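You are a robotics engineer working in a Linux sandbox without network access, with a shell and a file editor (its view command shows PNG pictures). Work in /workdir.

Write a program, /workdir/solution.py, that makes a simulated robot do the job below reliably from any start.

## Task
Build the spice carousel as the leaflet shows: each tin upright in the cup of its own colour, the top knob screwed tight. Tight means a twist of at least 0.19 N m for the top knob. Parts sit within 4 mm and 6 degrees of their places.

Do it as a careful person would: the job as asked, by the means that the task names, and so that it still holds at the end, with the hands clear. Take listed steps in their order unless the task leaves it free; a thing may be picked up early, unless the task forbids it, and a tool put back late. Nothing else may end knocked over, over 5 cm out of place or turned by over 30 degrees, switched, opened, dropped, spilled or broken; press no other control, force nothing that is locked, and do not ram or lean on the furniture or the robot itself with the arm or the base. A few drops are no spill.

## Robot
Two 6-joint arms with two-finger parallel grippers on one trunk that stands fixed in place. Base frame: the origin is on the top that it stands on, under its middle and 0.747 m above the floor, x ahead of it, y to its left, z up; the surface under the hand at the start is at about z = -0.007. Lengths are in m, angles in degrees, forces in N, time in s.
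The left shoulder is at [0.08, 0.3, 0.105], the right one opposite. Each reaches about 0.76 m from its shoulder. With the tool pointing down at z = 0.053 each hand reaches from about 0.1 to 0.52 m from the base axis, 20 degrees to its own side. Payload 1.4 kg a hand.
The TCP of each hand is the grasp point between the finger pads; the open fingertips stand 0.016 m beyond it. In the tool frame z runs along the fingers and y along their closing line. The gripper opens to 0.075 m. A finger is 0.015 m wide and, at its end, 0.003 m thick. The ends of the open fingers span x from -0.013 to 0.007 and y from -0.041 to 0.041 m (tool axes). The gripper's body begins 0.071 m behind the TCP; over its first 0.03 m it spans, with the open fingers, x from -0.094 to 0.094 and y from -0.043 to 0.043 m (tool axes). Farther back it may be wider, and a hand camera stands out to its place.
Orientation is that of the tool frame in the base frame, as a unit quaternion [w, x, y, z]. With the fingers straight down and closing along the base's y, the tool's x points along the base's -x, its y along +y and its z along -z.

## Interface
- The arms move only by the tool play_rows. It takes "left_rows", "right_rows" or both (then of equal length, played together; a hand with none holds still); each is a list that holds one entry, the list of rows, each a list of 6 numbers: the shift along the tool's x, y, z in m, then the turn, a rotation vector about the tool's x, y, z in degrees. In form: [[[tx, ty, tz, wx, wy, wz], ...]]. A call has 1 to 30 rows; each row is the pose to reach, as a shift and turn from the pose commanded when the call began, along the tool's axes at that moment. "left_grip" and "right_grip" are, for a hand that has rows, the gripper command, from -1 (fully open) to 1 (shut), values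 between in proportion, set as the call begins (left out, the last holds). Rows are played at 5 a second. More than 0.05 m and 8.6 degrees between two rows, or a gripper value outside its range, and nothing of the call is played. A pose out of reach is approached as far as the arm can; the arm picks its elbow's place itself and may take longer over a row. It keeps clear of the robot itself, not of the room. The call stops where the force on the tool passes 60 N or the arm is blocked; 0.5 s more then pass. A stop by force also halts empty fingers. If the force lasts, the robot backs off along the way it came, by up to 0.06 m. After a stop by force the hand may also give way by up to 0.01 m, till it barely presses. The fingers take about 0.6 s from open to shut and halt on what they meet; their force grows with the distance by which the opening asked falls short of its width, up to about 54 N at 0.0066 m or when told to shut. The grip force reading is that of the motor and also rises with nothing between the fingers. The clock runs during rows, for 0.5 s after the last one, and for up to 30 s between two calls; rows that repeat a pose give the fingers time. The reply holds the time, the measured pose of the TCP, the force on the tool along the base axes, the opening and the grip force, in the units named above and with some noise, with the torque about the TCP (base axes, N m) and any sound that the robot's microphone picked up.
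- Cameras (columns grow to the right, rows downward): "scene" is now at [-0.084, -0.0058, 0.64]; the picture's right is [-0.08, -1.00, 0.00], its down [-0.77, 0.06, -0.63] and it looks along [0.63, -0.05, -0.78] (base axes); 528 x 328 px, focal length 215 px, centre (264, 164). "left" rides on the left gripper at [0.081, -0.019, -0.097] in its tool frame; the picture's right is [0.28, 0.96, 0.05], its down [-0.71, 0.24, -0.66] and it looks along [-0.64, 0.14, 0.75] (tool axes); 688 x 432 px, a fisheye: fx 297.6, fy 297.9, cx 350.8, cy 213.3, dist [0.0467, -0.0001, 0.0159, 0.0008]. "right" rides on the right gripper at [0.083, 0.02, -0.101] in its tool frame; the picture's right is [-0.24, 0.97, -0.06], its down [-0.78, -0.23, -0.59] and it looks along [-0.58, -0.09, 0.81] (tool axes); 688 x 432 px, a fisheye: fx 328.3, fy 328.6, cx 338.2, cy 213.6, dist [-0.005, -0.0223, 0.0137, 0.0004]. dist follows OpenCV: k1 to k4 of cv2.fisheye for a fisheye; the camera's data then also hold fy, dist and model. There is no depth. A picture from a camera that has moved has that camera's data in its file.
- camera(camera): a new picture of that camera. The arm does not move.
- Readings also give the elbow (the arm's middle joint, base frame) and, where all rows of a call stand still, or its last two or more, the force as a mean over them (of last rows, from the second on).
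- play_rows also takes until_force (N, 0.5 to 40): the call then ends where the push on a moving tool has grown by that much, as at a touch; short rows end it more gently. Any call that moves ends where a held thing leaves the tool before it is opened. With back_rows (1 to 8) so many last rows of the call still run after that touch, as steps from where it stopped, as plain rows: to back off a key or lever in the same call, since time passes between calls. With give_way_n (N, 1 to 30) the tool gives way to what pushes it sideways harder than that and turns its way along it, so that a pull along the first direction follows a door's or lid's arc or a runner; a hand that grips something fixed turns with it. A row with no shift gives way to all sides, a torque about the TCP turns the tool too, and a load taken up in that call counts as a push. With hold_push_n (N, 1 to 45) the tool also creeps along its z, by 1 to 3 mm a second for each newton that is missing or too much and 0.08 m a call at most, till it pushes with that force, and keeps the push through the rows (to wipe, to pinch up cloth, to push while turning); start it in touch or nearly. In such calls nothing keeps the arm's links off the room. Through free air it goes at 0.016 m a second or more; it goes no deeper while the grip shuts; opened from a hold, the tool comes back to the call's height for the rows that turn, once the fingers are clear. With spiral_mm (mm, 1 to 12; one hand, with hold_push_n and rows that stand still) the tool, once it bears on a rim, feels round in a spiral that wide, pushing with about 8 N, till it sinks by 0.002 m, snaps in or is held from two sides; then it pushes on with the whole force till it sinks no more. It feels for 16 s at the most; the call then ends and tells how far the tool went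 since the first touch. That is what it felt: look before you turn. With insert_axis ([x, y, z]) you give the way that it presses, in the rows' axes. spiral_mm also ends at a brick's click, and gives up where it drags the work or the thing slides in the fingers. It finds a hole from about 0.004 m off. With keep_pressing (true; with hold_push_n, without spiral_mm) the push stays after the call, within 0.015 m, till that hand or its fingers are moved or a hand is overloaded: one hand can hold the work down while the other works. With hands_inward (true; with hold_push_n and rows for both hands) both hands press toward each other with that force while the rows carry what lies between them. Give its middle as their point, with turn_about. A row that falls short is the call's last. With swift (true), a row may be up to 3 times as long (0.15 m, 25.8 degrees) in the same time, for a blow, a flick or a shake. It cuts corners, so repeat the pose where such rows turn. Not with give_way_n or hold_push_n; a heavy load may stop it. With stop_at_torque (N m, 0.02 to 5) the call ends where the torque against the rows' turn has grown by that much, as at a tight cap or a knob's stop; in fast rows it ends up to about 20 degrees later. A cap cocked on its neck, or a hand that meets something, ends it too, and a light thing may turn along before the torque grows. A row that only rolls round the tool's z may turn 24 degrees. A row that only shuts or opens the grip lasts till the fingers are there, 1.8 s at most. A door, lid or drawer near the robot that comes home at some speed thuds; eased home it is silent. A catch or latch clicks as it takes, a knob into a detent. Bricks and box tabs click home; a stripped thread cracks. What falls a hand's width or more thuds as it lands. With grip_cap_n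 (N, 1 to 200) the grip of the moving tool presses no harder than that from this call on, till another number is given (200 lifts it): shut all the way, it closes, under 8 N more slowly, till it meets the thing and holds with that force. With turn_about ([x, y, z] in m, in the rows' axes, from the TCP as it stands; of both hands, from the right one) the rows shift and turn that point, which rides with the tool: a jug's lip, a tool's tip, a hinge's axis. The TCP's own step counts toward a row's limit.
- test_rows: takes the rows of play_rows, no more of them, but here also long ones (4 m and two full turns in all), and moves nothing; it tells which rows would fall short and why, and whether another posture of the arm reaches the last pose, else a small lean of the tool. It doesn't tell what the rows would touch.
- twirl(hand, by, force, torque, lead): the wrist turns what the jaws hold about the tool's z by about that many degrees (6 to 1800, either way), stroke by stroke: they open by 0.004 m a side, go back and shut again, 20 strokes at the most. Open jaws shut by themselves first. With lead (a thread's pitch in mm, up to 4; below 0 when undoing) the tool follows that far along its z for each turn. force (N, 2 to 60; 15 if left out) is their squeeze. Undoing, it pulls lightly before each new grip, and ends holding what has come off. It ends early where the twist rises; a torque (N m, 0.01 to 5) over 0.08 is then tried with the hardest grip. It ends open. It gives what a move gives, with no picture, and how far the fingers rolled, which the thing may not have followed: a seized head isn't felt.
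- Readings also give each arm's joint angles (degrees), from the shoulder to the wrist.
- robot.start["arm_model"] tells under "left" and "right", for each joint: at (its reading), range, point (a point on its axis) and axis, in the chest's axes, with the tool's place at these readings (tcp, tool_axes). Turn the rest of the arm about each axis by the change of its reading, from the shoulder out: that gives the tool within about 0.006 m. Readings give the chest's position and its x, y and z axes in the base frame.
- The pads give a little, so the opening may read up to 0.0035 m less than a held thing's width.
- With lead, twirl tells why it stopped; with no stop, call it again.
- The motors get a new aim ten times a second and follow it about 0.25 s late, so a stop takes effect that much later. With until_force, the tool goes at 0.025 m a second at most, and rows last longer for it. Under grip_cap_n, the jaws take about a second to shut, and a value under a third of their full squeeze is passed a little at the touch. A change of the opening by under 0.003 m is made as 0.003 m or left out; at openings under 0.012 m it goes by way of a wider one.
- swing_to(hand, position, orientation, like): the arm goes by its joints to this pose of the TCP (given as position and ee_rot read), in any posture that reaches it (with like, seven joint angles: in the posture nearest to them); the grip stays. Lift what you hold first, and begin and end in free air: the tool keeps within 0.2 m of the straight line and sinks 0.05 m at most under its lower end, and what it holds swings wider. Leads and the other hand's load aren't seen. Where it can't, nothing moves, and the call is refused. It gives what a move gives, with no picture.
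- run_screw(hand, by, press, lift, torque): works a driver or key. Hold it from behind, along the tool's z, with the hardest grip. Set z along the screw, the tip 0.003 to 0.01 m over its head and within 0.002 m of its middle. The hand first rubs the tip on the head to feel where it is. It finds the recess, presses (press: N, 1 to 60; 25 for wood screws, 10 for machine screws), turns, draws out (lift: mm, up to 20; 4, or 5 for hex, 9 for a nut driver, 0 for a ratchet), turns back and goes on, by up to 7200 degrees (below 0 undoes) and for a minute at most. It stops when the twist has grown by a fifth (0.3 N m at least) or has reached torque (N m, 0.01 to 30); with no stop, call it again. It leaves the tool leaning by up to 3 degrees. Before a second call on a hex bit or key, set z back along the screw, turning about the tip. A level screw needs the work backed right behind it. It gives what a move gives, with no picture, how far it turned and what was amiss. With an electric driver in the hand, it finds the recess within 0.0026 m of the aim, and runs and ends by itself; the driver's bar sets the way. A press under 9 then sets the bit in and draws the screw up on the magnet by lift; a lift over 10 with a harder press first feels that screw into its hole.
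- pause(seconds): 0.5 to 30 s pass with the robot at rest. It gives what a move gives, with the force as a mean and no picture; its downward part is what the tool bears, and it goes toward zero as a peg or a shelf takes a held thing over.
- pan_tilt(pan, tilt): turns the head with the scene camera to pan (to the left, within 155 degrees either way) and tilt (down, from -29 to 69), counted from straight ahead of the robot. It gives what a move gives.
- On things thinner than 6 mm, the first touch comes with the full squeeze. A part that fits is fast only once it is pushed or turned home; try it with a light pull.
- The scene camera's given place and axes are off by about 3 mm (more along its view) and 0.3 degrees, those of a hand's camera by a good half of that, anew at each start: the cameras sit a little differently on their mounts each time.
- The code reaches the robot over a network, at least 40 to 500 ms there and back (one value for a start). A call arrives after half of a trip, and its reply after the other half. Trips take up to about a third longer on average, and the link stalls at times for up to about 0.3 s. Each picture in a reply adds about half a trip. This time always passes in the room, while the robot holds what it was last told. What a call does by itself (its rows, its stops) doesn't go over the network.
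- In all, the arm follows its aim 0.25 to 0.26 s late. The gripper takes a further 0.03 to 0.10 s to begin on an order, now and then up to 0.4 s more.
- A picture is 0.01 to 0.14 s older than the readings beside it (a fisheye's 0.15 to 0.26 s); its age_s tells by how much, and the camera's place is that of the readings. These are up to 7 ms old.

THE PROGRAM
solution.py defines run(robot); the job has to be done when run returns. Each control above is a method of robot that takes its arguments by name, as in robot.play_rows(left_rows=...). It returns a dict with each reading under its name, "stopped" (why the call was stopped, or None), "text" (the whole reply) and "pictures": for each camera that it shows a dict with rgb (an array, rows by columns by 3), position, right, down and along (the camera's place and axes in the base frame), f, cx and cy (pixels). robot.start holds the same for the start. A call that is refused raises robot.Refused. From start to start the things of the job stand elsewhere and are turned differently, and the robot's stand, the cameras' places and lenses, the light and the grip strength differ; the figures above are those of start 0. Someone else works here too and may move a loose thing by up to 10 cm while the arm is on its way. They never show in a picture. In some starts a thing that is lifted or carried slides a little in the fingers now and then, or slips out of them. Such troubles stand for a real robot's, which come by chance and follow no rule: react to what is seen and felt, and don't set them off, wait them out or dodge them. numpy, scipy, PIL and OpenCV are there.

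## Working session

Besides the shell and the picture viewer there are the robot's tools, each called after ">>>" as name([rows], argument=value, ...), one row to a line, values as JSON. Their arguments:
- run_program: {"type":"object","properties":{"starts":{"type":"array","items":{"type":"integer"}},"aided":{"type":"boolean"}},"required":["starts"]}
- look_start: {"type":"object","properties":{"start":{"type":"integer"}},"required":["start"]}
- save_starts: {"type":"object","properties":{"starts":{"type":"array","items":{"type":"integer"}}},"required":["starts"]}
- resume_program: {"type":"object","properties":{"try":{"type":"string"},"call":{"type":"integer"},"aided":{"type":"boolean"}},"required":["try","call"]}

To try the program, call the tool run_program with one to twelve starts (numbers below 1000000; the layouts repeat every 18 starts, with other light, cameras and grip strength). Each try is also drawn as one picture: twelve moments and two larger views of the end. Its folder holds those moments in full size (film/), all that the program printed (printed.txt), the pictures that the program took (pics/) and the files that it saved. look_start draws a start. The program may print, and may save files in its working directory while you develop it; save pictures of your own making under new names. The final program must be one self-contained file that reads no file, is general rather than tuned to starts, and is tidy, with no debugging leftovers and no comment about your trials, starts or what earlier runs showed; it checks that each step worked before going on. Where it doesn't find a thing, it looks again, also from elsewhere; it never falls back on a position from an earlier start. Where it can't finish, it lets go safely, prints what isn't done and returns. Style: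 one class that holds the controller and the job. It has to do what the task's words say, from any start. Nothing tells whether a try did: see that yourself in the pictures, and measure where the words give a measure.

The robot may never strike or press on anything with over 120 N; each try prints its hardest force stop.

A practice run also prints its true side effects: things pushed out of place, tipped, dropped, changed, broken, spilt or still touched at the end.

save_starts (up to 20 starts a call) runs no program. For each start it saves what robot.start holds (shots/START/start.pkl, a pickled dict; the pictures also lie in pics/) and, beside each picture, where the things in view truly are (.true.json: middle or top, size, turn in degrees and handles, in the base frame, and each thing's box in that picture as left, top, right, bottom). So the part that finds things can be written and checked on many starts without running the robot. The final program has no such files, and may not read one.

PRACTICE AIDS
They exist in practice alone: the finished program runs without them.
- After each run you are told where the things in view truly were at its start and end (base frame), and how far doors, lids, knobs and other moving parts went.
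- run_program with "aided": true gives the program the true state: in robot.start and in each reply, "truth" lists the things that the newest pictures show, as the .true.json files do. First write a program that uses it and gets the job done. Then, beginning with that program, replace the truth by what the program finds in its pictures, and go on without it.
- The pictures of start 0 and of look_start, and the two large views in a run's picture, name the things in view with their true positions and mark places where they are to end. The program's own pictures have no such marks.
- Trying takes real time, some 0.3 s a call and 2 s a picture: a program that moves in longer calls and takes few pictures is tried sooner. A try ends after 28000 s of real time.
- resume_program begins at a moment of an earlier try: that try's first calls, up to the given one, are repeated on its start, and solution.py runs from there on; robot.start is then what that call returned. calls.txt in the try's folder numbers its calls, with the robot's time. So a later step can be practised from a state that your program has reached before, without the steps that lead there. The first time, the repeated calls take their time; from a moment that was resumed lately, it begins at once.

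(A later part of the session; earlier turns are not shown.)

```bash
cd /workdir && cat src/a_head.py src/a_shapes.py
```

```text
"""Builds the spice carousel.

One Kalman filter holds the places of all parts, their common size and the errors of arms and
cameras. Every picture updates it by fitting the parts' outlines. All poses are 4 x 4 matrices in
the robot's base axes with z = 0 on the table. An "aim" is a pose of a hand, given as
(x, y, z, yaw, pitch, bank) of the point between its pads; pitch leans the fingers outward.
"""
from types import SimpleNamespace

import cv2
import numpy as np
from numpy.linalg import inv, norm
from scipy import ndimage
from scipy.linalg import block_diag
from scipy.optimize import linear_sum_assignment
from scipy.spatial.transform import Rotation

MM = 0.001
DEG = np.pi / 180


def shift(offset):
    offset = np.asarray(offset, float)
    pose = np.tile(np.eye(4), offset.shape[:-1] + (1, 1))
    pose[..., :3, 3] = offset
    return pose


def turn(axis, angle):
    pose = np.tile(np.eye(4), np.shape(angle) + (1, 1))
    i, j = (axis + 1) % 3, (axis + 2) % 3
    pose[..., i, i] = pose[..., j, j] = np.cos(angle)
    pose[..., j, i] = np.sin(angle)
    pose[..., i, j] = -np.sin(angle)
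    return pose


def nudge(step):
    """The pose of a shift and a rotation vector."""
    pose = shift(step[..., :3])
    pose[..., :3, :3] = Rotation.from_rotvec(step[..., 3:]).as_matrix()
    return pose


def step_of(pose):
    return np.concatenate([pose[..., :3, 3], Rotation.from_matrix(pose[..., :3, :3]).as_rotvec()], -1)


def moved(pose, points):
    return points @ np.swapaxes(pose[..., :3, :3], -1, -2) + pose[..., None, :3, 3]


def adjoint(pose):
    """Takes a small step in the axes of a pose to the same step in the outer axes."""
    axes = pose[:3, :3]
    return np.block([[axes, np.cross(pose[:3, 3], axes.T).T], [np.zeros((3, 3)), axes]])


def wrap(angle):
    return (angle + np.pi) % (2 * np.pi) - np.pi


def ring(count):
    angle = np.arange(count) * 2 * np.pi / count
    return np.c_[np.cos(angle), np.sin(angle), np.zeros(count)]


def grid(*axes):
    return np.stack(np.meshgrid(*axes, indexing="ij"), -1).reshape(-1, len(axes))


def spread(across, along, tilt, spin):
    """Standard deviations of a pose, from mm and degrees."""
    return np.array([across * MM, across * MM, along * MM, tilt * DEG, tilt * DEG, spin * DEG])


def raised(aim, height):
    return aim + np.multiply.outer(height, [0, 0, 1, 0, 0, 0])


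# ---------------------------------------------------------------- the robot

SHOULDER = np.array([0.06, 0.3, 0.105])
LINKS = [((0, 0, 0), 2), ((0.02, 0, 0), 1), ((0, 0, 0.264), 1), ((0.245, 0, 0.06), 1),
         ((0.074, 0, 0), 2), ((0, 0, 0), 0)]
TOOL = turn(1, 90 * DEG) @ shift([0.044, 0, 0.1663])
PAD = shift([0, 0, 0.008])
FULL_OPENING = 0.075


def chain(angles):
    """Poses of the six joints and of the tool, from the shoulder."""
    poses = [np.eye(4)]
    for k, (offset, axis) in enumerate(LINKS):
        poses.append(poses[-1] @ shift(offset) @ turn(axis, angles[..., k]))
    return poses[1:] + [poses[-1] @ TOOL]


def joint_angles(tool):
    """Inverse of chain; NaN where the pose is out of reach."""
    wrist = tool @ inv(TOOL)
    x, y, z = np.moveaxis(wrist[..., :3, 3], -1, 0)
    swing = np.arctan2(y, x)
    axes = turn(2, -swing) @ wrist
    dip = np.arctan2(-axes[..., 2, 0], axes[..., 0, 0])
    out, up = np.hypot(x, y) - 0.02 - 0.074 * np.cos(dip), z + 0.074 * np.sin(dip)
    span, upper, fore = np.hypot(out, up), 0.264, np.hypot(0.245, 0.06)
    with np.errstate(invalid="ignore"):
        lean = np.arctan2(out, up) - np.arccos((upper ** 2 + span ** 2 - fore ** 2) / (2 * upper * span))
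    elbow = np.arctan2(0.06, 0.245) - np.arctan2(up - upper * np.cos(lean), out - upper * np.sin(lean)) - lean
    return np.stack([swing, lean, elbow, dip - lean - elbow, np.arcsin(np.clip(axes[..., 1, 0], -1, 1)),
                     np.arctan2(-axes[..., 1, 2], axes[..., 1, 1])], -1)


def tool_pose(aim):
    return (shift(aim[..., :3]) @ turn(2, aim[..., 3]) @ turn(0, aim[..., 5])
            @ turn(1, np.pi - aim[..., 4]) @ inv(PAD))


def aim_of(tool):
    closing = tool[:3, 1]
    yaw, bank = np.arctan2(-closing[0], closing[1]), np.arcsin(closing[2])
    ahead = (turn(0, -bank) @ turn(2, -yaw) @ tool)[:3, 2]
    return np.r_[(tool @ PAD)[:3, 3], yaw, np.arctan2(ahead[0], -ahead[2]), bank]


def hand_balls(opening, camera):
    """Balls (x, y, z, radius) that fill fingers, gripper body and camera, in the tool frame."""
    balls = []
    for z in (14.5, 10, 5, -1, -8, -16, -25, -35, -46, -59):
        radius = min(1.5 + 0.16 * (14.5 - z), 12)
        far = np.interp(z, (-55, -40, 16), (-94, -55, -6))
        for x in np.linspace(far + radius, 7 - radius, 5):
            balls += [(x, side * (opening / 2 / MM + radius), z, radius) for side in (-1, 1)]
    balls += [(x, y, -87, 17) for x in (-78, -56, -34, -12) for y in (-28, 0, 28)]
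    balls += [(-44, 0, z, 35) for z in (-120, -150, -180)]
    x, y, z = camera / MM
    balls += [(x * share, y * share, -121, 9) for share in (0, 0.2, 0.4, 0.6, 0.8)]
    return np.array(balls + [(x + 9, y, z - 11, 21)]) * MM


UPPER_ARM = np.array([(0, 0, z, 0.036) for z in np.linspace(0, 0.2, 6)] + [(0, 0, 0.264, 0.056)])
FOREARM = np.array([(0.04, 0, 0.04, 0.055)] + [(x, 0, 0.06, 0.04) for x in np.linspace(0.08, 0.245, 5)])
MAST = np.array([(-0.27 * z, 0, z, 0.04) for z in np.arange(0, 0.6, 0.04)])
# Foot of the mast, shoulders and their plates as upright cylinders (x, y, radius, height).
STAND = [(0, 0, 0.055, 0.1)] + [
    (0.06, side * y, 0.05, height) for side in (-1, 1)
    for y, height in ((0.23, 0.025), (0.3, 0.11), (0.37, 0.025))]

# ---------------------------------------------------------------- the parts

# Colours of the parts, in a picture where the table has the brightness GROUND.
GROUND = 90
COLOURS = {
    "paprika": (186, 66, 51), "turmeric": (207, 178, 56), "oregano": (71, 134, 61), "cinnamon": (122, 80, 48),
    "poppy": (59, 99, 163), "garlic": (211, 209, 201), "cumin": (225, 127, 49), "sumac": (104, 59, 133),
    "pepper": (39, 39, 34), "ginger": (214, 132, 151), "base": (38, 38, 35), "ball race": (152, 150, 136),
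    "large turntable": (145, 110, 45), "small turntable": (145, 110, 45), "spacer": (105, 79, 54),
    "collar": (159, 134, 68), "knob": (87, 63, 39)}
# Each turntable's cups, anticlockwise from above; the radius they stand on; the thickness of its disc.
CUPS = {"large turntable": (("paprika", "turmeric", "oregano", "cinnamon", "poppy", "garlic"), 74.5, 8),
        "small turntable": (("cumin", "sumac", "pepper", "ginger"), 51, 6)}
CUP_HEIGHT = 10
TINS = CUPS["large turntable"][0] + CUPS["small turntable"][0]


def cup_places(turntable):
    names, radius, disc = CUPS[turntable]
    return dict(zip(names, ring(len(names)) * radius + [0, 0, disc]))


def turntable_solids(name, radius, height):
    disc = CUPS[name][2]
    return [((0, 0), [(radius, 0), (radius, disc)]), ((0, 0), [(14, disc), (14, height), (5.3, height)])] + [
        (place[:2], [(25.6, disc), (25.6, disc + CUP_HEIGHT)]) for place in cup_places(name).values()]


# Each kind of part as turned solids: (axis, profile of (radius, height)), in mm at the nominal size.
SOLIDS = {
    "base": [((0, 0), [(75, 0), (75, 11.5), (68, 13), (30, 17)]), ((0, 0), [(5, 18), (5, 191)]),
             ((0, 0), [(3.8, 191), (3.8, 205)])],
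    "ball race": [((0, 0), [(24, 0), (24, 12), (5.3, 12)])],
    "large turntable": turntable_solids("large turntable", 104, 36),
    "spacer": [((0, 0), [(15, 0), (15, 56), (5.3, 56)])],
    "small turntable": turntable_solids("small turntable", 80, 56),
    "collar": [((0, 0), [(12, 0), (12, 12), (5.3, 12)])],
    "knob": [((0, 0), [(12, 0), (12, 11.5)]), ((0, 0), [(12, 13), (17.6, 17), (17.6, 29), (15, 32), (9, 34)])],
    "tin": [((0, 0), [(21.7, 0), (21.7, 34.3), (21.7, 55)])]}
STACK = ("ball race", "large turntable", "spacer", "small turntable", "collar", "knob")
STACK_FOOT = 18 * MM
ORDER = [step for name in STACK for step in (name, *CUPS.get(name, [()])[0])]
# How each kind is held: height of the pads and width there (mm), squeeze (N), pitches to place it with (degrees).
GRIPS = {
    "ball race": (12.5, 48, 25, (44, 38, 32)), "large turntable": (25, 28, 50, (46, 40, 34)),
    "spacer": (46, 30, 30, (46, 52, 42)), "small turntable": (42, 28, 50, (42, 48, 37)),
    "collar": (12.5, 24, 25, (34, 40, 29)), "knob": (25, 35, 30, (38, 44, 33)),
    "tin": (43, 43.4, 25, (12, 0, 22, 30, 38, 46))}


def edge_model(solids):
    """Points on all rims (place, tangent, normals of both faces) and on all flanks of these solids."""
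    rims, flanks = [], []
    for axis, profile in solids:
        profile = np.array(profile, float)
        faces = np.diff(np.vstack([(0, profile[0, 1]), profile, (0, profile[-1, 1])]), axis=0)
        normals = faces[:, ::-1] * [1, -1] / norm(faces, axis=1)[:, None]
        for k, (radius, z) in enumerate(profile):
            bend = normals[k] @ normals[k + 1]
            for out in ring(int(np.clip(1.7 * radius, 16, 64))):
                rims.append([*(out * radius + [*axis, z]) * MM, -out[1], out[0], 0, not 0.3 < bend < 0.9999,
                             *out[:2] * normals[k, 0], normals[k, 1], *out[:2] * normals[k + 1, 0], normals[k + 1, 1]])
            if k and profile[k - 1, 0] == radius:
                heights = np.linspace(profile[k - 1, 1], z, min(int(faces[k, 1] / 3), 30) + 1)[1:-1]
                flanks += [(*axis, height, side * radius) for height in heights for side in (-1, 1)]
    return np.array(rims), np.array(flanks) * MM


def cylinders(solids, inner):
    """The cylinders (x, y, radius, foot, top) inside or around these solids."""
    result = []
    for axis, profile in solids:
        widest = max(radius for radius, _ in profile)
        heights = [z for radius, z in profile if radius == widest or not inner]
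        result.append((*axis, widest, min(heights), max(heights)))
    return np.array(result) * MM


def shape_of(solids):
    rims, flanks = edge_model(solids)
    hull = cylinders(solids, False)
    shell = np.vstack([ring(int(r / 0.002) + 3) * r + [x, y, z] for x, y, radius, foot, top in hull
                       for r in np.arange(radius, 0, -0.018) for z in (foot, top)])
    return SimpleNamespace(rims=rims, flanks=flanks, core=cylinders(solids, True), hull=hull, shell=shell,
                           radius=hull[:, 2].max(), height=hull[:, 4].max())


SHAPES = {kind: shape_of(solids) for kind, solids in SOLIDS.items()}
ROUND_SHAPES = {kind: shape_of(solids[:2]) for kind, solids in SOLIDS.items()}


def behind(eye, points, solids, slack):
    """Which points these cylinders, grown by the slack, hide from the eye."""
    ray = (points - eye)[:, None]
    start = eye[:2] - solids[:, :2]
    a, b = (ray[..., :2] ** 2).sum(-1) + 1e-12, (ray[..., :2] * start).sum(-1)
    half = np.sqrt(np.maximum(b ** 2 - a * ((start ** 2).sum(-1) - (solids[:, 2] + slack) ** 2), 0))
    ends = [(z - eye[2]) / (ray[..., 2] + 1e-12) for z in (solids[:, 3] - slack, solids[:, 4] + slack)]
    enter = np.maximum(np.maximum((-b - half) / a, np.minimum(*ends)), 0)
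    leave = np.minimum(np.minimum((-b + half) / a, np.maximum(*ends)), 1)
    return (enter < leave).any(1)


def outline(shape, eye):
    """Points and tangents of the edges that a part shows to an eye, in the part's own frame."""
    rims, flanks = shape.rims, shape.flanks
    sight = eye - rims[:, :3]
    sight /= norm(sight, axis=1)[:, None]
    lower, upper = (sight * rims[:, 7:10]).sum(1), (sight * rims[:, 10:13]).sum(1)
    rims = rims[(lower * upper < 0) | (rims[:, 6] > 0) & (lower > 0.15) & (upper > 0.15)]
    sight = eye[:2] - flanks[:, :2]
    radius = abs(flanks[:, 3])
    angle = (np.arctan2(sight[:, 1], sight[:, 0])
             + np.sign(flanks[:, 3]) * np.arccos(np.minimum(radius / norm(sight, axis=1), 1)))
    sides = flanks[:, :3] + radius[:, None] * np.c_[np.cos(angle), np.sin(angle), 0 * angle]
    sides = sides[norm(sight, axis=1) > radius + 0.15 * abs(eye[2])]
    points = np.vstack([rims[:, :3], sides])
    tangents = np.vstack([rims[:, 3:6], np.tile([0, 0, 1], (len(sides), 1))])
    seen = ~behind(eye, points, shape.core, -0.5 * MM)
    return points[seen], tangents[seen]


# ---------------------------------------------------------------- pictures


def camera_pose(picture):
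    pose = shift(picture["position"])
    pose[:3, :3] = Rotation.from_matrix(np.c_[picture["right"], picture["down"], picture["along"]]).as_matrix()
    return pose


def pixels(view, points):
    picture = view.picture
    local = (points - view.pose[:3, 3]) @ view.pose[:3, :3]
    if "dist" in picture:
        off = np.hypot(local[..., 0], local[..., 1]) + 1e-12
        angle = np.arctan2(off, local[..., 2])
        scale = angle * np.polyval([*picture["dist"][::-1], 1], np.minimum(angle ** 2, 2)) / off
    else:
        scale = 1 / np.maximum(local[..., 2], 1e-3)
    focal = picture["f"], picture.get("fy", picture["f"])
    return local[..., :2] * scale[..., None] * focal + (picture["cx"] - 0.5, picture["cy"] - 0.5)


def pixels_and_normals(view, points, tangents):
    at = pixels(view, points)
    along = pixels(view, points + 0.1 * MM * tangents) - at
    return at, along[..., ::-1] * [1, -1] / (norm(along, axis=-1, keepdims=True) + 1e-12)


def sample(image, at):
    """Values of an image at these pixels, zero outside."""
    flat = at.reshape(-1, 2).astype(np.float32)
    rows = np.pad(flat, ((0, 512 - len(flat) % 512), (0, 0))).reshape(-1, 512, 2)
    values = cv2.remap(image, rows, None, cv2.INTER_LINEAR)
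    return values.reshape((-1,) + image.shape[2:])[:len(flat)].reshape(at.shape[:-1] + image.shape[2:])


def grain_of(rgb):
    """The direction of the edge at each pixel, as a doubled angle, of length 0 (none) to 1 (clear)."""
    image = cv2.GaussianBlur(np.log(rgb + 30), (0, 0), 0.7)
    dx, dy = cv2.Scharr(image, -1, 1, 0) / 32, cv2.Scharr(image, -1, 0, 1) / 32
    strength = (dx ** 2 + dy ** 2).sum(2)
    floor = 5 * np.median(strength) + 0.015 ** 2
    return np.dstack([(dx ** 2 - dy ** 2).sum(2), 2 * (dx * dy).sum(2)]) / (strength + floor)[..., None]


def agreement(grain, at, normals):
    """1 where the picture has an edge with this normal, about 0 in clutter or on plain ground."""
    found = sample(grain, at)
    nx, ny = normals[..., 0], normals[..., 1]
    return found[..., 0] * (nx ** 2 - ny ** 2) + found[..., 1] * 2 * nx * ny


def nearest_edges(view, at, normals, reach):
    """How far along each normal the picture's edge lies, and how much it can be trusted."""
    offsets = np.arange(-reach - 1.5, reach + 1.6, 0.5)
    line = at[:, None] + offsets[:, None] * normals[:, None]
    aside = normals[:, None, ::-1] * [1, -1]
    values = sum(sample(view.rgb, line + k * aside) for k in (-1, 0, 1)) / 3
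    contrast, offsets = norm(values[:, 4:] - values[:, :-4], axis=2), offsets[3:-3]
    before, middle, after = contrast[:, :-2], contrast[:, 1:-1], contrast[:, 2:]
    peaks = middle * (middle >= before) * (middle > after)
    best = np.arange(len(at)), (np.sqrt(peaks) * np.exp(-(offsets / reach) ** 2)).argmax(1)
    bulge = np.maximum(2 * middle[best] - before[best] - after[best], 1e-6)
    offset = offsets[best[1]] + np.clip(0.25 * (after[best] - before[best]) / bulge, -0.25, 0.25)
    trust = np.maximum(agreement(view.grain, at + offset[:, None] * normals, normals), 0) ** 2
    return offset, trust * peaks[best] / (peaks[best] + 15)


def tint(rgb, ground):
    """Two coordinates of hue and saturation, and the brightness against the table's."""
    rgb = np.asarray(rgb) + 6.0
    red, green, blue = np.moveaxis(rgb / rgb.sum(-1, keepdims=True), -1, 0)
    return np.stack([red - green, (red + green - 2 * blue) / 3 ** 0.5, np.log(rgb.mean(-1) / (ground + 6))], -1)


def colour_misfit(view, rgb, name):
    """How many standard deviations these colours lie from the colour of a part."""
    wanted = tint(COLOURS[name], GROUND)
    error = (tint(rgb, view.ground.mean()) - wanted) @ turn(2, np.arctan2(wanted[1], wanted[0]))[:3, :3]
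    return norm(error / (norm(wanted[:2]) * np.array([0.28, 0.07, 0]) + [0.04, 0.035, 0.25]), axis=-1)
```

```bash
cd /workdir && cat src/b_init.py src/c_motion.py src/d_track.py
```

```text
class CarouselBuilder:
    SIZE, LIFT = 0, 1  # in the state: the parts' common size; the height of the base frame over the table
    PLAY = spread(0.5, 0.5, 0.15, 0.2)  # what the model of an arm's errors leaves over
    EDGE_NOISE = 0.35  # pixels
    SURPRISE = 45  # chi-square beyond which a fit is not believed
    MATCH = 0.42  # edge agreement from which a part counts as seen
    FOUND = 0.36  # edge agreement, less colour misfit, from which a lost part counts as found
    MAP = np.arange(-0.14, 0.9, 0.01), np.arange(-0.85, 1.0, 0.01)  # cells that cover the reach of the arms

    def __init__(self, robot):
        self.robot = robot
        self.state, self.cov = np.zeros(0), np.zeros((0, 0))
        self.add_states([0.045, 0.005])
        self.state[:] = 1, 0.005
        self.head = SimpleNamespace(name="scene", lens=self.add_states(spread(3, 5, 0.3, 0.3)),
                                    play=self.add_states(self.PLAY))
        self.arms = self.left, self.right = self.new_arm("left", 1), self.new_arm("right", -1)
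        self.parts = {name: SimpleNamespace(name=name, kind="tin" if name in TINS else name, pose=None, holder=None,
                                            index=self.add_states(np.zeros(6))) for name in COLOURS}
        self.base = self.parts["base"]
        self.votes = np.zeros([len(axis) for axis in self.MAP])
        self.read(robot.start)
        for arm in self.arms:
            arm.mount = inv(arm.shoulder @ chain(arm.angles)[6]) @ camera_pose(robot.start["pictures"][arm.name])
            arm.looked = arm.angles

    def add_states(self, deviations):
        index = slice(len(self.state), len(self.state) + len(deviations))
        self.state = np.pad(self.state, (0, len(deviations)))
        self.cov = np.pad(self.cov, (0, len(deviations)))
        self.cov[index, index] = np.diag(np.square(deviations))
        return index

    def new_arm(self, name, side):
        errors = [[1, 1, 1.2, 1.5, 1.5, 2.5], [0.3, 0.4, 0.5, 0.7, 0.8, 0.5], [0, 0.05, 0.08, 0.3, 0, 0]]
        return SimpleNamespace(
            name=name, side=side, aligned=False, shoulder=shift(SHOULDER * [1, side, 1]),
            limits=np.array([[-145, -88, -88, -88, -88, -118], [145, 118, 85, 88, 88, 118]]) * DEG,
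            root=self.add_states(spread(3, 3, 0.9, 0)), errors=self.add_states(np.ravel(errors) * DEG),
            lens=self.add_states(spread(1.5, 2, 0.2, 0.2)), play=self.add_states(self.PLAY))

    # ------------------------------------------------------------ moving

    def read(self, reply):
        self.reply = reply
        for arm in self.arms:
            pose = shift(reply[arm.name + "_position"])
            pose[:3, :3] = Rotation.from_quat(np.roll(reply[arm.name + "_ee_rot"], -1)).as_matrix()
            arm.angles = joint_angles(inv(arm.shoulder) @ pose)
            arm.opening = reply[arm.name + "_gripper_width"]

    def root(self, arm):
        return shift([0, 0, self.state[self.LIFT]]) @ arm.shoulder @ nudge(self.state[arm.root])

    @staticmethod
    def error_terms(angles):
        """What each joint's error grows with: a constant, its angle, and the weight on it."""
        load = np.zeros_like(angles)
        bend = np.cumsum(angles[..., 1:4], -1)
        load[..., 3] = 1.3 * np.cos(bend[..., 2])
        load[..., 2] = load[..., 3] + 5 * np.cos(bend[..., 1] - 0.24)
        load[..., 1] = load[..., 2] + 8.5 * np.sin(bend[..., 0])
        return np.stack([np.ones_like(angles), angles, load], -2)

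    def joint_errors(self, arm, angles):
        return (self.error_terms(angles) * self.state[arm.errors].reshape(3, 6)).sum(-2)

    def links(self, arm, angles):
        """True poses of joints and tool at these readings."""
        root = self.root(arm)
        poses = [root @ pose for pose in chain(angles + self.joint_errors(arm, angles))]
        return poses[:6] + [poses[6] @ nudge(self.state[arm.play])]

    def tool(self, arm):
        return self.links(arm, arm.angles)[6]

    def readings_for(self, arm, aim):
        true = joint_angles(inv(self.root(arm)) @ tool_pose(aim) @ inv(nudge(self.state[arm.play])))
        return true - self.joint_errors(arm, true - self.joint_errors(arm, true))

    @staticmethod
    def leeway(arm, angles):
        """How far the joints are from their limits."""
        return np.nan_to_num(np.minimum(angles - arm.limits[0], arm.limits[1] - angles).min(-1), nan=-1)

    def take_over(self, arm):
        """Commands the pose that the arm is in, so that later rows count from a known pose."""
        arm.sent, arm.trim = arm.angles, np.zeros(6)
        arm.aim = aim_of(self.tool(arm))
        self.read(self.robot.swing_to(hand=arm.name, position=list(self.reply[arm.name + "_position"]),
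                                      orientation=list(self.reply[arm.name + "_ee_rot"])))

    def play(self, arm, path, **options):
        """Plays joint readings as rows. Tells whether they ran to their end."""
        rows = step_of(inv(chain(arm.sent)[6]) @ chain(path)[6])
        rows[:, 3:] /= DEG
        self.read(self.robot.play_rows(**{arm.name + "_rows": [rows.tolist()]}, **options))
        arm.sent = path[-1]
        if self.reply["stopped"] or "approached as far" in self.reply["text"] or "would meet" in self.reply["text"]:
            why = self.reply["stopped"] or "a pose was out of reach"
            self.take_over(arm)
            if "torque" not in why:
                raise RuntimeError(why)
            return False
        return True

    def follow(self, arm, aims, pace=1.0, **options):
        """Moves along closely spaced aims, starting and stopping softly."""
        path = np.vstack([arm.sent, self.readings_for(arm, aims) + arm.trim])
        if self.leeway(arm, path[1:]).min() < 0:
            raise RuntimeError("a pose is out of reach")
        poses = chain(path)[6]
        steps = step_of(inv(poses[:-1]) @ poses[1:])
        rows = np.maximum(norm(steps[:, :3], axis=1) / 0.03, norm(steps[:, 3:], axis=1) / (6.2 * DEG)) / pace
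        rows = np.r_[0, np.cumsum(rows + 1e-6)]
        calls = int(np.ceil(rows[-1] / 27))
        time = np.linspace(0, 1, int(np.ceil(rows[-1] / calls + 0.7)) + 1)[1:]
        eased = np.r_[np.interp(time, (0, 0.1, 0.2, 0.8, 0.9, 1), (0, 0.03, 0.12, 0.88, 0.97, 1)), 1]
        arm.aim = aims[-1]
        for call in range(calls):
            at = (call + eased) * rows[-1] / calls
            if not self.play(arm, np.stack([np.interp(at, rows, joint) for joint in path.T], 1), **options):
                return False
        return True

    def slide(self, arm, aim, pace=0.5, **options):
        """Moves in a straight line."""
        way = aim - arm.aim
        way[3] = wrap(way[3])
        return self.follow(arm, arm.aim + np.linspace(0, 1, 25)[1:, None] * way, pace, **options)

    def lag(self, arm):
        """Where the pads are, from where they should be."""
        return (self.tool(arm) @ PAD)[:3, 3] - arm.aim[:3]

    def settle(self, arm, within=0.6 * MM):
        """Trims the command until the soft joints have really brought the hand to its aim."""
        for _ in range(8):
            if norm(self.lag(arm)) < within:
                return
            arm.trim = np.clip(arm.trim + self.readings_for(arm, arm.aim) - arm.angles, -3 * DEG, 3 * DEG)
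            self.slide(arm, arm.aim)

    def set_jaws(self, arm, opening, force=200):
        grip = float(np.clip(1 - 2 * opening / FULL_OPENING, -1, 1))
        self.play(arm, arm.sent[None], grip_cap_n=force, **{arm.name + "_grip": grip})

    @staticmethod
    def polar_aim(arm, bearing, reach, height, yaw, pitch):
        """An aim as seen from the shoulder; angles in degrees, counted toward the arm's own side."""
        bearing, yaw = arm.side * bearing * DEG, arm.side * yaw * DEG
        x, y = arm.shoulder[:2, 3] + reach * np.array([np.cos(bearing), np.sin(bearing)])
        return np.array([x, y, height, bearing + yaw, pitch * DEG, 0])

    @staticmethod
    def to_polar(arm, aim):
        x, y = np.moveaxis(aim[..., :2] - arm.shoulder[:2, 3], -1, 0)
        polar = aim.copy()
        polar[..., 0], polar[..., 1] = np.arctan2(y, x), np.hypot(x, y)
        polar[..., 3] = wrap(aim[..., 3] - polar[..., 0])
        return polar

    @staticmethod
    def from_polar(arm, polar):
        aim = polar.copy()
        aim[..., 0] = arm.shoulder[0, 3] + polar[..., 1] * np.cos(polar[..., 0])
        aim[..., 1] = arm.shoulder[1, 3] + polar[..., 1] * np.sin(polar[..., 0])
        aim[..., 3] += polar[..., 0]
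        return aim

    # ------------------------------------------------------------ what is known of the parts

    @property
    def size(self):
        return self.state[self.SIZE]

    def known(self):
        return [part for part in self.parts.values() if part.pose is not None]

    def frame_of(self, holder):
        """The pose of the table (None), of an arm's tool or of a part."""
        if holder is None:
            return np.eye(4)
        return self.frame_of(holder.holder) @ holder.pose if holder.name in self.parts else self.tool(holder)

    def scaled(self, part):
        """Takes a part's nominal shape to where it is."""
        return self.frame_of(part) @ np.diag([self.size] * 3 + [1])

    def place_of(self, part, height=0.0):
        return (self.scaled(part) @ [0, 0, height, 1])[:3]

    def attach(self, part, holder, pose, deviations):
        """Notes that a part has this pose and from now on moves with the holder."""
        part.holder, part.pose = holder, inv(self.frame_of(holder)) @ pose
        self.cov[part.index] = self.cov[:, part.index] = 0
        self.doubt(part, deviations)

    def doubt(self, part, deviations):
        self.cov[part.index, part.index] += np.diag(deviations ** 2)

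    def influence(self, thing):
        """How the state moves a part, an arm's tool or the head, as steps in the table's axes."""
        if thing is not None and thing.name in self.parts:
            result = self.influence(thing.holder)
            result[:, thing.index] = adjoint(self.frame_of(thing))
            return result
        result = np.zeros((6, len(self.state)))
        result[2, self.LIFT] = thing is not None
        if thing is self.head:
            result[:, thing.play] = adjoint(thing.mount)
        elif thing is not None:
            links = self.links(thing, thing.angles)
            joints = np.stack([adjoint(pose)[:, 3 + axis] for pose, (_, axis) in zip(links, LINKS)], 1)
            result[:, thing.errors] = (joints[:, None] * self.error_terms(thing.angles)).reshape(6, -1)
            result[:, thing.root], result[:, thing.play] = adjoint(self.root(thing)), adjoint(links[6])
        return result

    def eye(self, camera):
        if camera is self.head:
            stand = shift([0, 0, self.state[self.LIFT]]) @ camera.mount @ nudge(self.state[camera.play])
        else:
            stand = self.tool(camera) @ camera.mount
        return stand @ nudge(self.state[camera.lens])

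    def relative_influence(self, view, part):
        """How the state moves a part (or the table) against a camera, and changes its size."""
        result = self.influence(part) - self.influence(view.camera)
        result[:, view.camera.lens] = -adjoint(view.pose)
        return np.vstack([result, np.eye(1, len(self.state), self.SIZE)])

    def arm_balls(self, arm, links, opening):
        """Balls that fill the upper arm, the forearm with the wrist, and the hand."""
        wrist = np.array([(0.035, 0, 0, 0.04), (0.074, 0, 0.02, 0.045)])
        return [np.concatenate([moved(pose, balls[:, :3]), 0 * pose[..., None, 3, 3:] + balls[:, 3:]], -1)
                for pose, balls in ((links[1], UPPER_ARM), (links[2], FOREARM), (links[3], wrist),
                                    (links[6], hand_balls(opening, arm.mount[:3, 3])))]

    def robot_balls(self, without=None):
        return np.vstack([MAST] + [balls for arm in self.arms if arm is not without
                                   for balls in self.arm_balls(arm, self.links(arm, arm.angles), arm.opening)])

    # ------------------------------------------------------------ measuring in pictures

    def picture(self, camera):
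        picture = self.robot.camera(camera=camera.name)["pictures"][camera.name]
        if camera is self.head:
            camera.mount, kept = camera_pose(picture), 0
        else:
            camera.angles = joint_angles(inv(camera.shoulder) @ camera_pose(picture) @ inv(camera.mount))
            kept = 0.85 * np.exp(-norm(camera.angles - camera.looked) / (50 * DEG))
            camera.looked = camera.angles
        self.state[camera.play] *= kept
        self.cov[camera.play] *= kept
        self.cov[:, camera.play] *= kept
        self.cov[camera.play, camera.play] += (1 - kept ** 2) * np.diag(self.PLAY ** 2)
        rgb = picture["rgb"].astype(np.float32)
        rows, columns = np.indices(rgb.shape[:2])
        frame = np.hypot(columns - picture["cx"], rows - picture["cy"]) < (1.0 if "dist" in picture else 9) * picture["f"]
        view = SimpleNamespace(camera=camera, picture=picture, rgb=rgb, grain=grain_of(rgb), pose=self.eye(camera),
                               frame=ndimage.binary_erosion(frame, iterations=4).astype(np.float32), match={},
                               missing=[], balls=self.robot_balls())
        table = grid(np.arange(0.1, 0.52, 0.015), np.arange(-0.34, 0.54, 0.015), [0])
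        table = pixels(view, table[self.in_sight(view, table, None)])
        view.ground = np.median(sample(rgb, table) if len(table) > 30 else rgb[frame] / 2, axis=0)
        return view

    def in_sight(self, view, points, part):
        """Which of a part's points neither the picture's border, the robot nor another part hides."""
        seen = sample(view.frame, pixels(view, points)) > 0.5
        if not seen.any():
            return seen
        eye = view.pose[:3, 3]
        ray, balls = points - eye, view.balls[:, :3] - eye
        length = norm(ray, axis=1)[:, None]
        along = ray / length @ balls.T
        seen &= ~((along > 0) & (along < length) & ((balls ** 2).sum(1) - along ** 2 < view.balls[:, 3] ** 2)).any(1)
        for other in self.known():
            if other is not part:
                local = moved(inv(self.scaled(other)), np.vstack([eye, points]))
                seen &= ~behind(local[0], local[1:], SHAPES[other.kind].core, 0.3 * MM)
        return seen

    def edges_of(self, view, part, change=np.eye(4)):
        """The edge points of a part that show after a change of its pose, their tangents, and their share."""
        pose = self.scaled(part)
        points, tangents = outline(SHAPES[part.kind], (inv(change @ pose) @ view.pose)[:3, 3])
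        points = moved(pose, points)
        seen = self.in_sight(view, points, part) & (sample(view.frame, pixels(view, moved(change, points))) > 0.5)
        return points[seen], tangents[seen] @ pose[:3, :3].T, seen.mean()

    @staticmethod
    def slopes(view, points, origin):
        """How the pixels of these points move with a step (6) and with the size about the origin (1)."""
        slope = np.stack([pixels(view, points + 1e-5 * axis) - pixels(view, points) for axis in np.eye(3)], -1) / 1e-5
        return np.concatenate([slope, np.cross(points[:, None], slope), slope @ (points - origin)[..., None]], -1)

    def align(self, view, points, tangents, cov):
        """Searches the likely steps for the one that lays these edges best on the picture's."""
        every = len(points) // 160 + 1
        points, tangents = points[::every], tangents[::every]
        about = shift(points.mean(0))
        values, vectors = np.linalg.eigh(cov[:6, :6])
        root = vectors * np.sqrt(np.maximum(values, 0))
        at, normals = pixels_and_normals(view, points, tangents)
        effect = (normals[..., None] * self.slopes(view, points, points)[..., :6]).sum(1) @ root
        _, reach, ways = np.linalg.svd(effect / np.sqrt(len(points)), full_matrices=False)
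        if reach[0] < 0.6:
            return np.eye(4)
        root = adjoint(inv(about)) @ root @ ways.T
        random = np.random.default_rng(0)
        best, blur = np.zeros((1, 6)), np.clip(reach[0] / 3, 1, 3.5)
        count = int(np.clip(60 * np.prod(np.maximum(reach / blur, 1)), 150, 2500))
        for width, blur in ((1e3, blur), (1.5 * blur, blur), (blur, (blur + 1) / 2), (1.2, 1), (0.6, 0.7)):
            noise = random.normal(size=(count, 6)) * np.minimum(width / (reach + 1e-9), 1.5 if width > 100 else 0.4)
            tries = np.vstack([best, best[np.arange(count) % len(best)] + noise])
            poses = about @ nudge(tries @ root.T) @ inv(about)
            score = agreement(cv2.GaussianBlur(view.grain, (0, 0), blur), *pixels_and_normals(
                view, moved(poses, points), tangents @ poses[:, :3, :3].transpose(0, 2, 1)))
            order = np.argsort(0.004 * (tries ** 2).sum(1) - score.mean(1) * np.sqrt(blur))
            best, count = tries[order[:6]], 150
        return poses[order[0]]

    def fit(self, view, part, common):
        """Fits a part's outline. Gives the match and linear equations for the state, or None if hidden."""
        points, tangents, share = self.edges_of(view, part)
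        if share < 0.15 or len(points) < 24:
            return None
        influence = self.relative_influence(view, part)
        cov = influence @ self.cov @ influence.T
        if common is None:
            pose = self.align(view, points, tangents, cov)
        else:
            pose = self.align(view, moved(common, points), tangents, np.diag(spread(2, 1, 0, 0) ** 2)) @ common
        points, tangents, share = self.edges_of(view, part, pose)
        if len(points) < 20:
            return None
        origin = self.place_of(part)
        about = adjoint(shift(origin))
        step = np.r_[about @ step_of(shift(-origin) @ pose @ shift(origin)), 0]
        for reach, tolerance in ((3, 1.2), (2, 0.8), (2, 0.5), (1.5, 0.5)):
            pose = shift(origin) @ nudge(inv(about) @ step[:6])
            now = moved(pose, (points - origin) * (1 + step[6] / self.size))
            at, normals = pixels_and_normals(view, now, tangents @ pose[:3, :3].T)
            offset, trust = nearest_edges(view, at, normals, reach)
            slope = (normals[..., None] * self.slopes(view, now, pose[:3, 3])).sum(1)
            crowd = min(np.median(norm(np.diff(at, axis=0), axis=1)) / 5, 1)
            weight = np.sqrt(trust * crowd) / (1 + (offset / tolerance / 2) ** 2) / self.EDGE_NOISE
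            rows, wanted = slope * weight[:, None], (offset + slope @ step) * weight
            step = np.linalg.solve(4 * cov @ rows.T @ rows + np.eye(7), 4 * cov @ rows.T @ wanted)
        basis, rows = np.linalg.qr(rows)
        blur = 0.15 * norm(view.pose[:3, 3] - origin) / view.picture["f"] + 0.05 * MM
        bias = np.r_[[blur] * 3, [blur / SHAPES[part.kind].radius] * 4]
        bias = np.c_[rows[:, :6] @ about, rows[:, 6]] * bias
        return SimpleNamespace(part=part, match=agreement(view.grain, at, normals).mean(), rows=rows @ influence,
                               wanted=basis.T @ wanted, share=share, noise=np.eye(7) + bias @ bias.T)

    def update(self, fits):
        """The Kalman update. Leaves out the fits that contradict the rest, and gives their parts."""
        odd = []
        while fits:
            rows = np.vstack([fit.rows for fit in fits])
            weight = inv(rows @ self.cov @ rows.T + block_diag(*[fit.noise for fit in fits]))
            pull = weight @ np.concatenate([fit.wanted for fit in fits])
            blocks = [slice(7 * k, 7 * k + 7) for k in range(len(fits))]
            surprise = [pull[block] @ np.linalg.solve(weight[block, block], pull[block]) for block in blocks]
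            if max(surprise) < self.SURPRISE:
                gain = self.cov @ rows.T
                self.state += gain @ pull
                self.cov -= gain @ weight @ gain.T
                self.cov = (self.cov + self.cov.T) / 2
                break
            odd.append(fits.pop(int(np.argmax(surprise))).part)
        for part in self.parts.values():
            if part.pose is not None:
                part.pose = part.pose @ nudge(self.state[part.index])
            self.state[part.index] = 0
        return odd

    def measure(self, view, parts, together=False):
        """Updates the state from these parts in a picture, and notes in the view how well they matched.

        With together, they are first searched for as one rigid group. Tells whether most were seen.
        """
        common = None
        if together:
            points, tangents, _ = zip(*[self.edges_of(view, part) for part in parts])
            if sum(map(len, points)) < 60:
                return False
            influence = self.relative_influence(view, parts[0])
            common = self.align(view, np.vstack(points), np.vstack(tangents), influence @ self.cov @ influence.T)
        fits = [fit for fit in (self.fit(view, part, common) for part in parts) if fit]
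        good = [fit for fit in fits if fit.match > self.MATCH]
        most = len(good) > 0.6 * len(fits)
        if most or not together:
            view.match.update({fit.part.name: fit.match for fit in fits})
            view.match.update({part.name: 0 for part in self.update(good)})
            view.missing = [fit.part for fit in fits if fit.share > 0.5 and not self.seen(view, fit.part)]
            view.pose, view.balls = self.eye(view.camera), self.robot_balls()
        return most

    def seen(self, view, part):
        return view.match.get(part.name, 0) > self.MATCH
```

```bash
cd /workdir && cat src/e_find.py src/f_plan.py src/x_collect.py; cat dev/off.py dev/t6.py
```

```text
    # ------------------------------------------------------------ finding the parts

    def off_table(self, view):
        """1 where a picture does not have the table's colour."""
        change = tint(cv2.GaussianBlur(view.rgb, (0, 0), 0.8), GROUND) - tint(view.ground, GROUND)
        return ((norm(change[..., :2], axis=-1) > 0.075) | (abs(change[..., 2]) > 0.6)).astype(np.float32)

    def unexplained(self, view):
        """1 where a picture shows neither the robot nor a known part."""
        mask = view.frame.copy()
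        dome = np.vstack([ring(12), ring(12)[:, [0, 2, 1]], ring(12)[:, [2, 0, 1]]])
        bodies = [ball[:3] + dome * ball[3] for ball in view.balls]
        bodies += [np.vstack([ring(20) * radius + [x, y, z] for z in (foot, top)])
                   for x, y, radius, foot, top in self.obstacles()]
        for points in bodies:
            if moved(inv(view.pose), points)[:, 2].min() > 0.02:
                cv2.fillConvexPoly(mask, cv2.convexHull(pixels(view, points).round().astype(np.int32)), 0)
        return mask

    def map_table(self, view):
        """Notes where the table is, and where the leaflet or the table's far edge begins."""
        xs, ys = self.MAP
        at = pixels(view, grid(xs, ys, [0])).reshape(len(xs), len(ys), 2)
        self.votes += sample(self.unexplained(view) * (1 - 2 * self.off_table(view)), at)
        beyond = ndimage.minimum_filter(ndimage.median_filter(self.votes, 5) <= 0, (9, 29), mode="nearest")
        self.table = ~ndimage.maximum_filter(beyond, (9, 29))
        middle = np.searchsorted(xs, 0.35)
        self.front = np.where(self.table[middle], xs[middle + self.table[middle:].argmin(0)], 9)

    def on_table(self, points, margin=0):
        cells = [np.interp(points[:, k], axis, np.arange(len(axis))).round().astype(int)
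                 for k, axis in enumerate(self.MAP)]
        return ndimage.minimum_filter(self.table, 2 * margin + 1)[cells[0], cells[1]]

    def sightings(self, view, kind, free, size):
        """The places where a picture's edges look most like this kind of part standing on the table."""
        shape, eye = ROUND_SHAPES[kind], view.pose[:3, 3]
        top = shape.core[shape.core[:, 2].argmax(), 4]
        face = (ring(12) * 0.68 * shape.radius + [0, 0, top]) * size
        step = 0.003 if shape.radius < 0.05 else 0.004
        places = grid(*[np.arange(axis[0], axis[-1], step) for axis in self.MAP], [0])
        places = places[self.on_table(places)]
        unlike = free * (self.off_table(view) - 0.5)
        places = places[sample(unlike, pixels(view, places[:, None] + face[::2])).sum(1) > 0.9]
        grain = cv2.GaussianBlur(view.grain, (0, 0), 0.5 if view.camera is self.head else 1.5)
        points, tangents = outline(shape, np.array([0.4, 0, 0.5]))
        every = len(points) // 60 + 1 | 1
        poses = shift(places) @ turn(2, np.arctan2(*(eye - places)[:, 1::-1].T))
        at, normals = pixels_and_normals(view, moved(poses, points[::every] * size),
                                         tangents[::every] @ poses[:, :3, :3].transpose(0, 2, 1))
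        shown = sample(free, at)
        match = (agreement(grain, at, normals) * shown).mean(1) / (0.7 * shown.mean(1) + 0.3)
        found = []
        while len(found) < 16 and len(match) and match.max() > 0.25:
            best = match.argmax()
            at = pixels(view, places[best] + face)
            found.append(SimpleNamespace(
                kind=kind, pose=poses[best], size=size, match=match[best],
                colour=np.median(sample(view.rgb, at)[sample(free, at) >= np.median(sample(free, at))], 0),
                spot=eye + (places[best] + [0, 0, 0.7 * top] - eye) * eye[2] / (eye[2] - 0.7 * top)))
            match[norm(places - places[best], axis=1) < 0.025] = 0
        return found

    def find(self, view):
        """Looks in a picture for the parts whose place is not known, the large ones first."""
        for kinds in (["base"], ["large turntable"], ["small turntable"], ["tin", "ball race", "spacer", "knob", "collar"]):
            wanted = [part for part in self.parts.values() if part.pose is None and part.kind in kinds]
            if not wanted:
                continue
            free = self.unexplained(view)
            sizes = (0.94, 0.98, 1.02, 1.06) if self.cov[self.SIZE, self.SIZE] > 0.03 ** 2 else [self.size]
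            things = []
            for sighting in sorted((sighting for kind in kinds if any(part.kind == kind for part in wanted)
                                    for size in sizes for sighting in self.sightings(view, kind, free, size)),
                                   key=lambda sighting: -sighting.match):
                sighting.worth = [sighting.match - 0.012 * colour_misfit(view, sighting.colour, part.name) ** 2
                                  * (part.name not in CUPS) - (part.kind != sighting.kind) for part in wanted]
                same = [thing for thing in things if norm(thing[0].spot - sighting.spot) < 0.03]
                same[0].append(sighting) if same else things.append([sighting])
            worth = np.array([np.max([sighting.worth for sighting in thing], 0) for thing in things])
            worth = np.maximum(worth.reshape(-1, len(wanted)) - self.FOUND, 0)
            for row, column in zip(*linear_sum_assignment(-worth)):
                if worth[row, column] > 0:
                    part, best = wanted[column], max(things[row], key=lambda sighting: sighting.worth[column])
                    self.state[self.SIZE] = best.size
                    self.attach(part, None, best.pose, spread(3, 0, 0, 20 * (part.name in CUPS)))
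            wanted = [part for part in wanted if part.pose is not None]
            self.measure(view, wanted)
            for part in wanted:
                if not self.seen(view, part) or part.name in CUPS and not self.name_cups(view, part):
                    part.pose = None

    def name_cups(self, view, turntable):
        """A turntable's outline repeats with each cup: settles its turn by the colours. Tells if that is sure."""
        places = cup_places(turntable.name)
        turns = turn(2, np.arange(len(places)) * 2 * np.pi / len(places))
        misfit = np.zeros(len(places))
        for k, (name, place) in enumerate(places.items()):
            tin = self.parts[name]
            height = SHAPES["tin"].height / MM if tin.holder is turntable else CUP_HEIGHT
            points = moved(self.scaled(turntable), (place + ring(12) * 15 + [0, 0, height + 1]) * MM)
            points = points[self.in_sight(view, points, None)]
            if len(points) > 5:
                colour = np.median(sample(view.rgb, pixels(view, points)), 0)
                misfit += np.roll([min(colour_misfit(view, colour, other), 9) for other in places], -k)
        best, second = np.argsort(misfit)[:2]
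        sure = misfit[second] - misfit[best] > 4
        if sure and best:
            self.attach(turntable, turntable.holder, self.frame_of(turntable) @ inv(turns[best]), spread(2, 0, 0, 2))
        return sure

    def load_of(self, holder):
        """The known parts that a hand or a part carries."""
        return [part for direct in self.known() if direct.holder is holder for part in [direct] + self.load_of(direct)]

    def refit(self, view, part, deviations):
        """Searches for a part and its load in a wider range. If they are not there, nothing changes."""
        cov = self.cov.copy()
        self.doubt(part, deviations)
        found = self.measure(view, [part] + self.load_of(part), together=True)
        if not found:
            self.cov = cov
        return found

    def glance(self):
        """Takes a scene picture, and follows what has been moved. Tells whether all is as it was."""
        view = self.picture(self.head)
        before = {part.name: self.place_of(part) for part in self.known()}
        standing = [part for part in self.known() if part.holder is None and not self.load_of(part)]
        self.measure(view, standing)
        for part in view.missing:
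            if not self.refit(view, part, spread(4, 0, 0, 5 * (part.name in CUPS))):
                part.pose = None
        if self.load_of(self.base):
            self.measure(view, [self.base] + self.load_of(self.base))
            if len(view.missing) > sum(self.seen(view, part) for part in [self.base] + self.load_of(self.base)):
                self.refit(view, self.base, spread(50, 0, 0, 0))
        if len(self.known()) < len(self.parts):
            self.map_table(view)
            self.find(view)
        return all(self.parts[name].pose is not None and norm(self.place_of(self.parts[name]) - place) < 0.006
                   for name, place in before.items())

    def look(self, arm):
        """Takes a picture with a hand's camera and measures all that it shows."""
        view = self.picture(arm)
        if arm.aligned:
            self.measure(view, self.known())
        elif sum(self.edges_of(view, part)[2] > 0.6 for part in self.known()) > 3:
            arm.aligned = self.measure(view, self.known(), together=True)
        return view

    # ------------------------------------------------------------ planning

    def obstacles(self):
        """Upright cylinders (x, y, radius, foot, top) around the stand and the parts that are not held."""
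        solids = [(x, y, radius, 0, top) for x, y, radius, top in STAND]
        for part in self.load_of(None):
            pose = self.scaled(part)
            for x, y, radius, foot, top in SHAPES[part.kind].hull:
                ends = moved(pose, np.array([(x, y, foot), (x, y, top)]))
                lean = radius * norm(pose[:2, 2])
                solids.append((*ends.mean(0)[:2], np.hypot(radius * self.size, norm(ends[0, :2] - ends[1, :2]) / 2),
                               ends[:, 2].min() - lean, ends[:, 2].max() + lean))
        return np.array(solids)

def camera_pose(picture):
    pose = shift(picture["position"])
    pose[:3, :3] = Rotation.from_matrix(np.c_[picture["right"], picture["down"], picture["along"]]).as_matrix()
    return pose
import pickle,sys,time
class Rec:
    def __init__(s,r): s.r=r; s.start=r.start; s.Refused=r.Refused; s.log=[('start',{},s.strip(r.start))]
    def strip(s,r): return {**r,'pictures':{k:{a:b for a,b in v.items() if a!='rgb'} for k,v in r.get('pictures',{}).items()}}
    def __getattr__(s,n):
        def f(**k):
            r=getattr(s.r,n)(**k); s.log.append((n,k,s.strip(r))); return r
        return f
def run(robot):
  R=Rec(robot); s=CarouselBuilder(R); o=sys.stdout; sys.stdout=open('out.txt','w'); print(time.time())
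  def go(a,aim): s.follow(a,s.from_polar(a,np.linspace(s.to_polar(a,a.aim),s.to_polar(a,aim),40)))
  try:
    for a in s.arms:
        s.take_over(a); s.slide(a,s.polar_aim(a,0,.40,.30,0,48),1); go(a,s.polar_aim(a,105,.36,.30,0,48))
    for pan in (-35,0,40): R.pan_tilt(pan=pan,tilt=58); R.camera(camera='scene')
    for a in s.arms:
        for az,y in ((45,15),(10,-15),(-35,15),(-60,-15)):
            go(a,s.polar_aim(a,az,.24,.26,y,35)); R.camera(camera=a.name)
            if a is s.left and y>0:
                L=[]
                for i in range(6):
                    L.append((s.lag(a)*1000).round(1)); a.trim=a.trim+s.readings_for(a,a.aim)-a.angles; s.slide(a,a.aim)
                print(*L); a.trim=a.trim*0
        go(a,s.polar_aim(a,105,.36,.30,0,48))
  finally:
    print(time.time()); pickle.dump(R.log,open('log.pkl','wb')); sys.stdout.close(); sys.stdout=o
import sys,pickle,cv2,glob,time,numpy as np
sys.path.insert(0,'/workdir/dev')
from show import sheet,gam
np.set_printoptions(suppress=True,linewidth=200,precision=3)
SRC=''.join(open(f).read() for f in sorted(glob.glob('/workdir/src/[a-w]_*.py')))
open('/tmp/sol.py','w').write(SRC);sys.path.insert(0,'/tmp')
import sol as S
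from sol import *
class Replay:
    Refused=KeyError
    def __init__(s,run):
        s.d='/workdir/runs/'+run; s.log=pickle.load(open(s.d+'/log.pkl','rb')); s.start=s.get(0); s.i=0
        s.cams=[i for i,l in enumerate(s.log) if l[0]=='camera']; s.files=sorted(glob.glob(s.d+'/pics/*.png'),key=lambda f:int(f.split('/')[-1].split('_')[0]))[3:]
    def get(s,i):
        r=dict(s.log[i][2]); r['pictures']={k:{**v,'rgb':cv2.imread(s.files[s.cams.index(i)] if i else f'{s.d}/pics/000_{k}.png')[:,:,::-1]} for k,v in r['pictures'].items()}; return r
    def camera(s,camera): return s.get(s.i)
    def view(s,b,i):
        s.i=i; j=i
        while 'left_position' not in s.log[j][2]: j-=1
        b.read(s.log[j][2]); c=s.log[i][1]['camera']
        return b.picture({'scene':b.head,'left':b.left,'right':b.right}[c])
    def truth(s,upto=10**9):
        T={}
        for l in s.log[::-1]+s.log[:upto+1]:
            for t in l[2].get('truth') or []: T[short(t['name'])]=t
        T.pop('leaflet',0); return T
def short(n): return {'carousel base':'base','spacer column':'spacer','brass collar':'collar','top knob':'knob'}.get(n,n.replace(' tin',''))
def draw(b,v,k=2,balls=False,g=.7):
    im=cv2.resize(gam(v.rgb,g),None,fx=k,fy=k,interpolation=cv2.INTER_CUBIC)
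    for p in b.known():
        P=b.edges_of(v,p)[0]; m=v.match.get(p.name)
        for u in pixels(v,P): cv2.circle(im,tuple((((u+.5)*k-.5)*16).astype(int).tolist()),16,(255,255,0) if m is None else (0,255,255) if m>b.MATCH else (255,0,0),-1,cv2.LINE_AA,4)
    if balls:
        for B in v.balls:
            d=norm(B[:3]-v.pose[:3,3])
            if d>B[3]*1.5: cv2.circle(im,tuple((pixels(v,B[:3])*k).clip(-9999,9999).astype(int).tolist()),int(k*B[3]/d*v.picture['f']),(255,0,255))
    return im
from off import *
ims=[]
for run in sorted(glob.glob('../runs/'+sys.argv[1]+'*')):
    R=Replay(run.split('/')[-1]);b=CarouselBuilder(R);T=R.truth(0);t=time.time();o=[]
    for k in (1,2,0):
        R.view(b,R.cams[k]);b.glance();o.append([n for n,p in b.parts.items() if p.pose is None])
    e={p.name:round(1000*norm(b.place_of(p)[:2]-T[p.name]['centre'][:2])) for p in b.known() if p.name in T}
    y=[round(wrap(np.arctan2(*b.parts[n].pose[1::-1,0])-(T[n]['yaw']+a)*DEG)/DEG) for n,a in zip(CUPS,(30,45)) if b.parts[n].pose is not None]
    print(run[-2:],round(time.time()-t,1),round(b.size/(T['large turntable']['size'][0]/.208),3),o,{k:v for k,v in e.items() if v>14},max(e.values()),y)
    v=R.view(b,R.cams[1]);im=draw(b,v,1)
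    for u in pixels(v,np.c_[b.front,b.MAP[1],0*b.front][b.front<2]): cv2.circle(im,tuple(u.astype(int).tolist()),1,(255,0,0))
    im[-104:,:185]=(b.table[::-1,::-1,None]*120+(b.votes>0)[::-1,::-1,None]*100);ims.append(cv2.resize(im,(440,273),interpolation=cv2.INTER_AREA))
sheet(ims,4)
```

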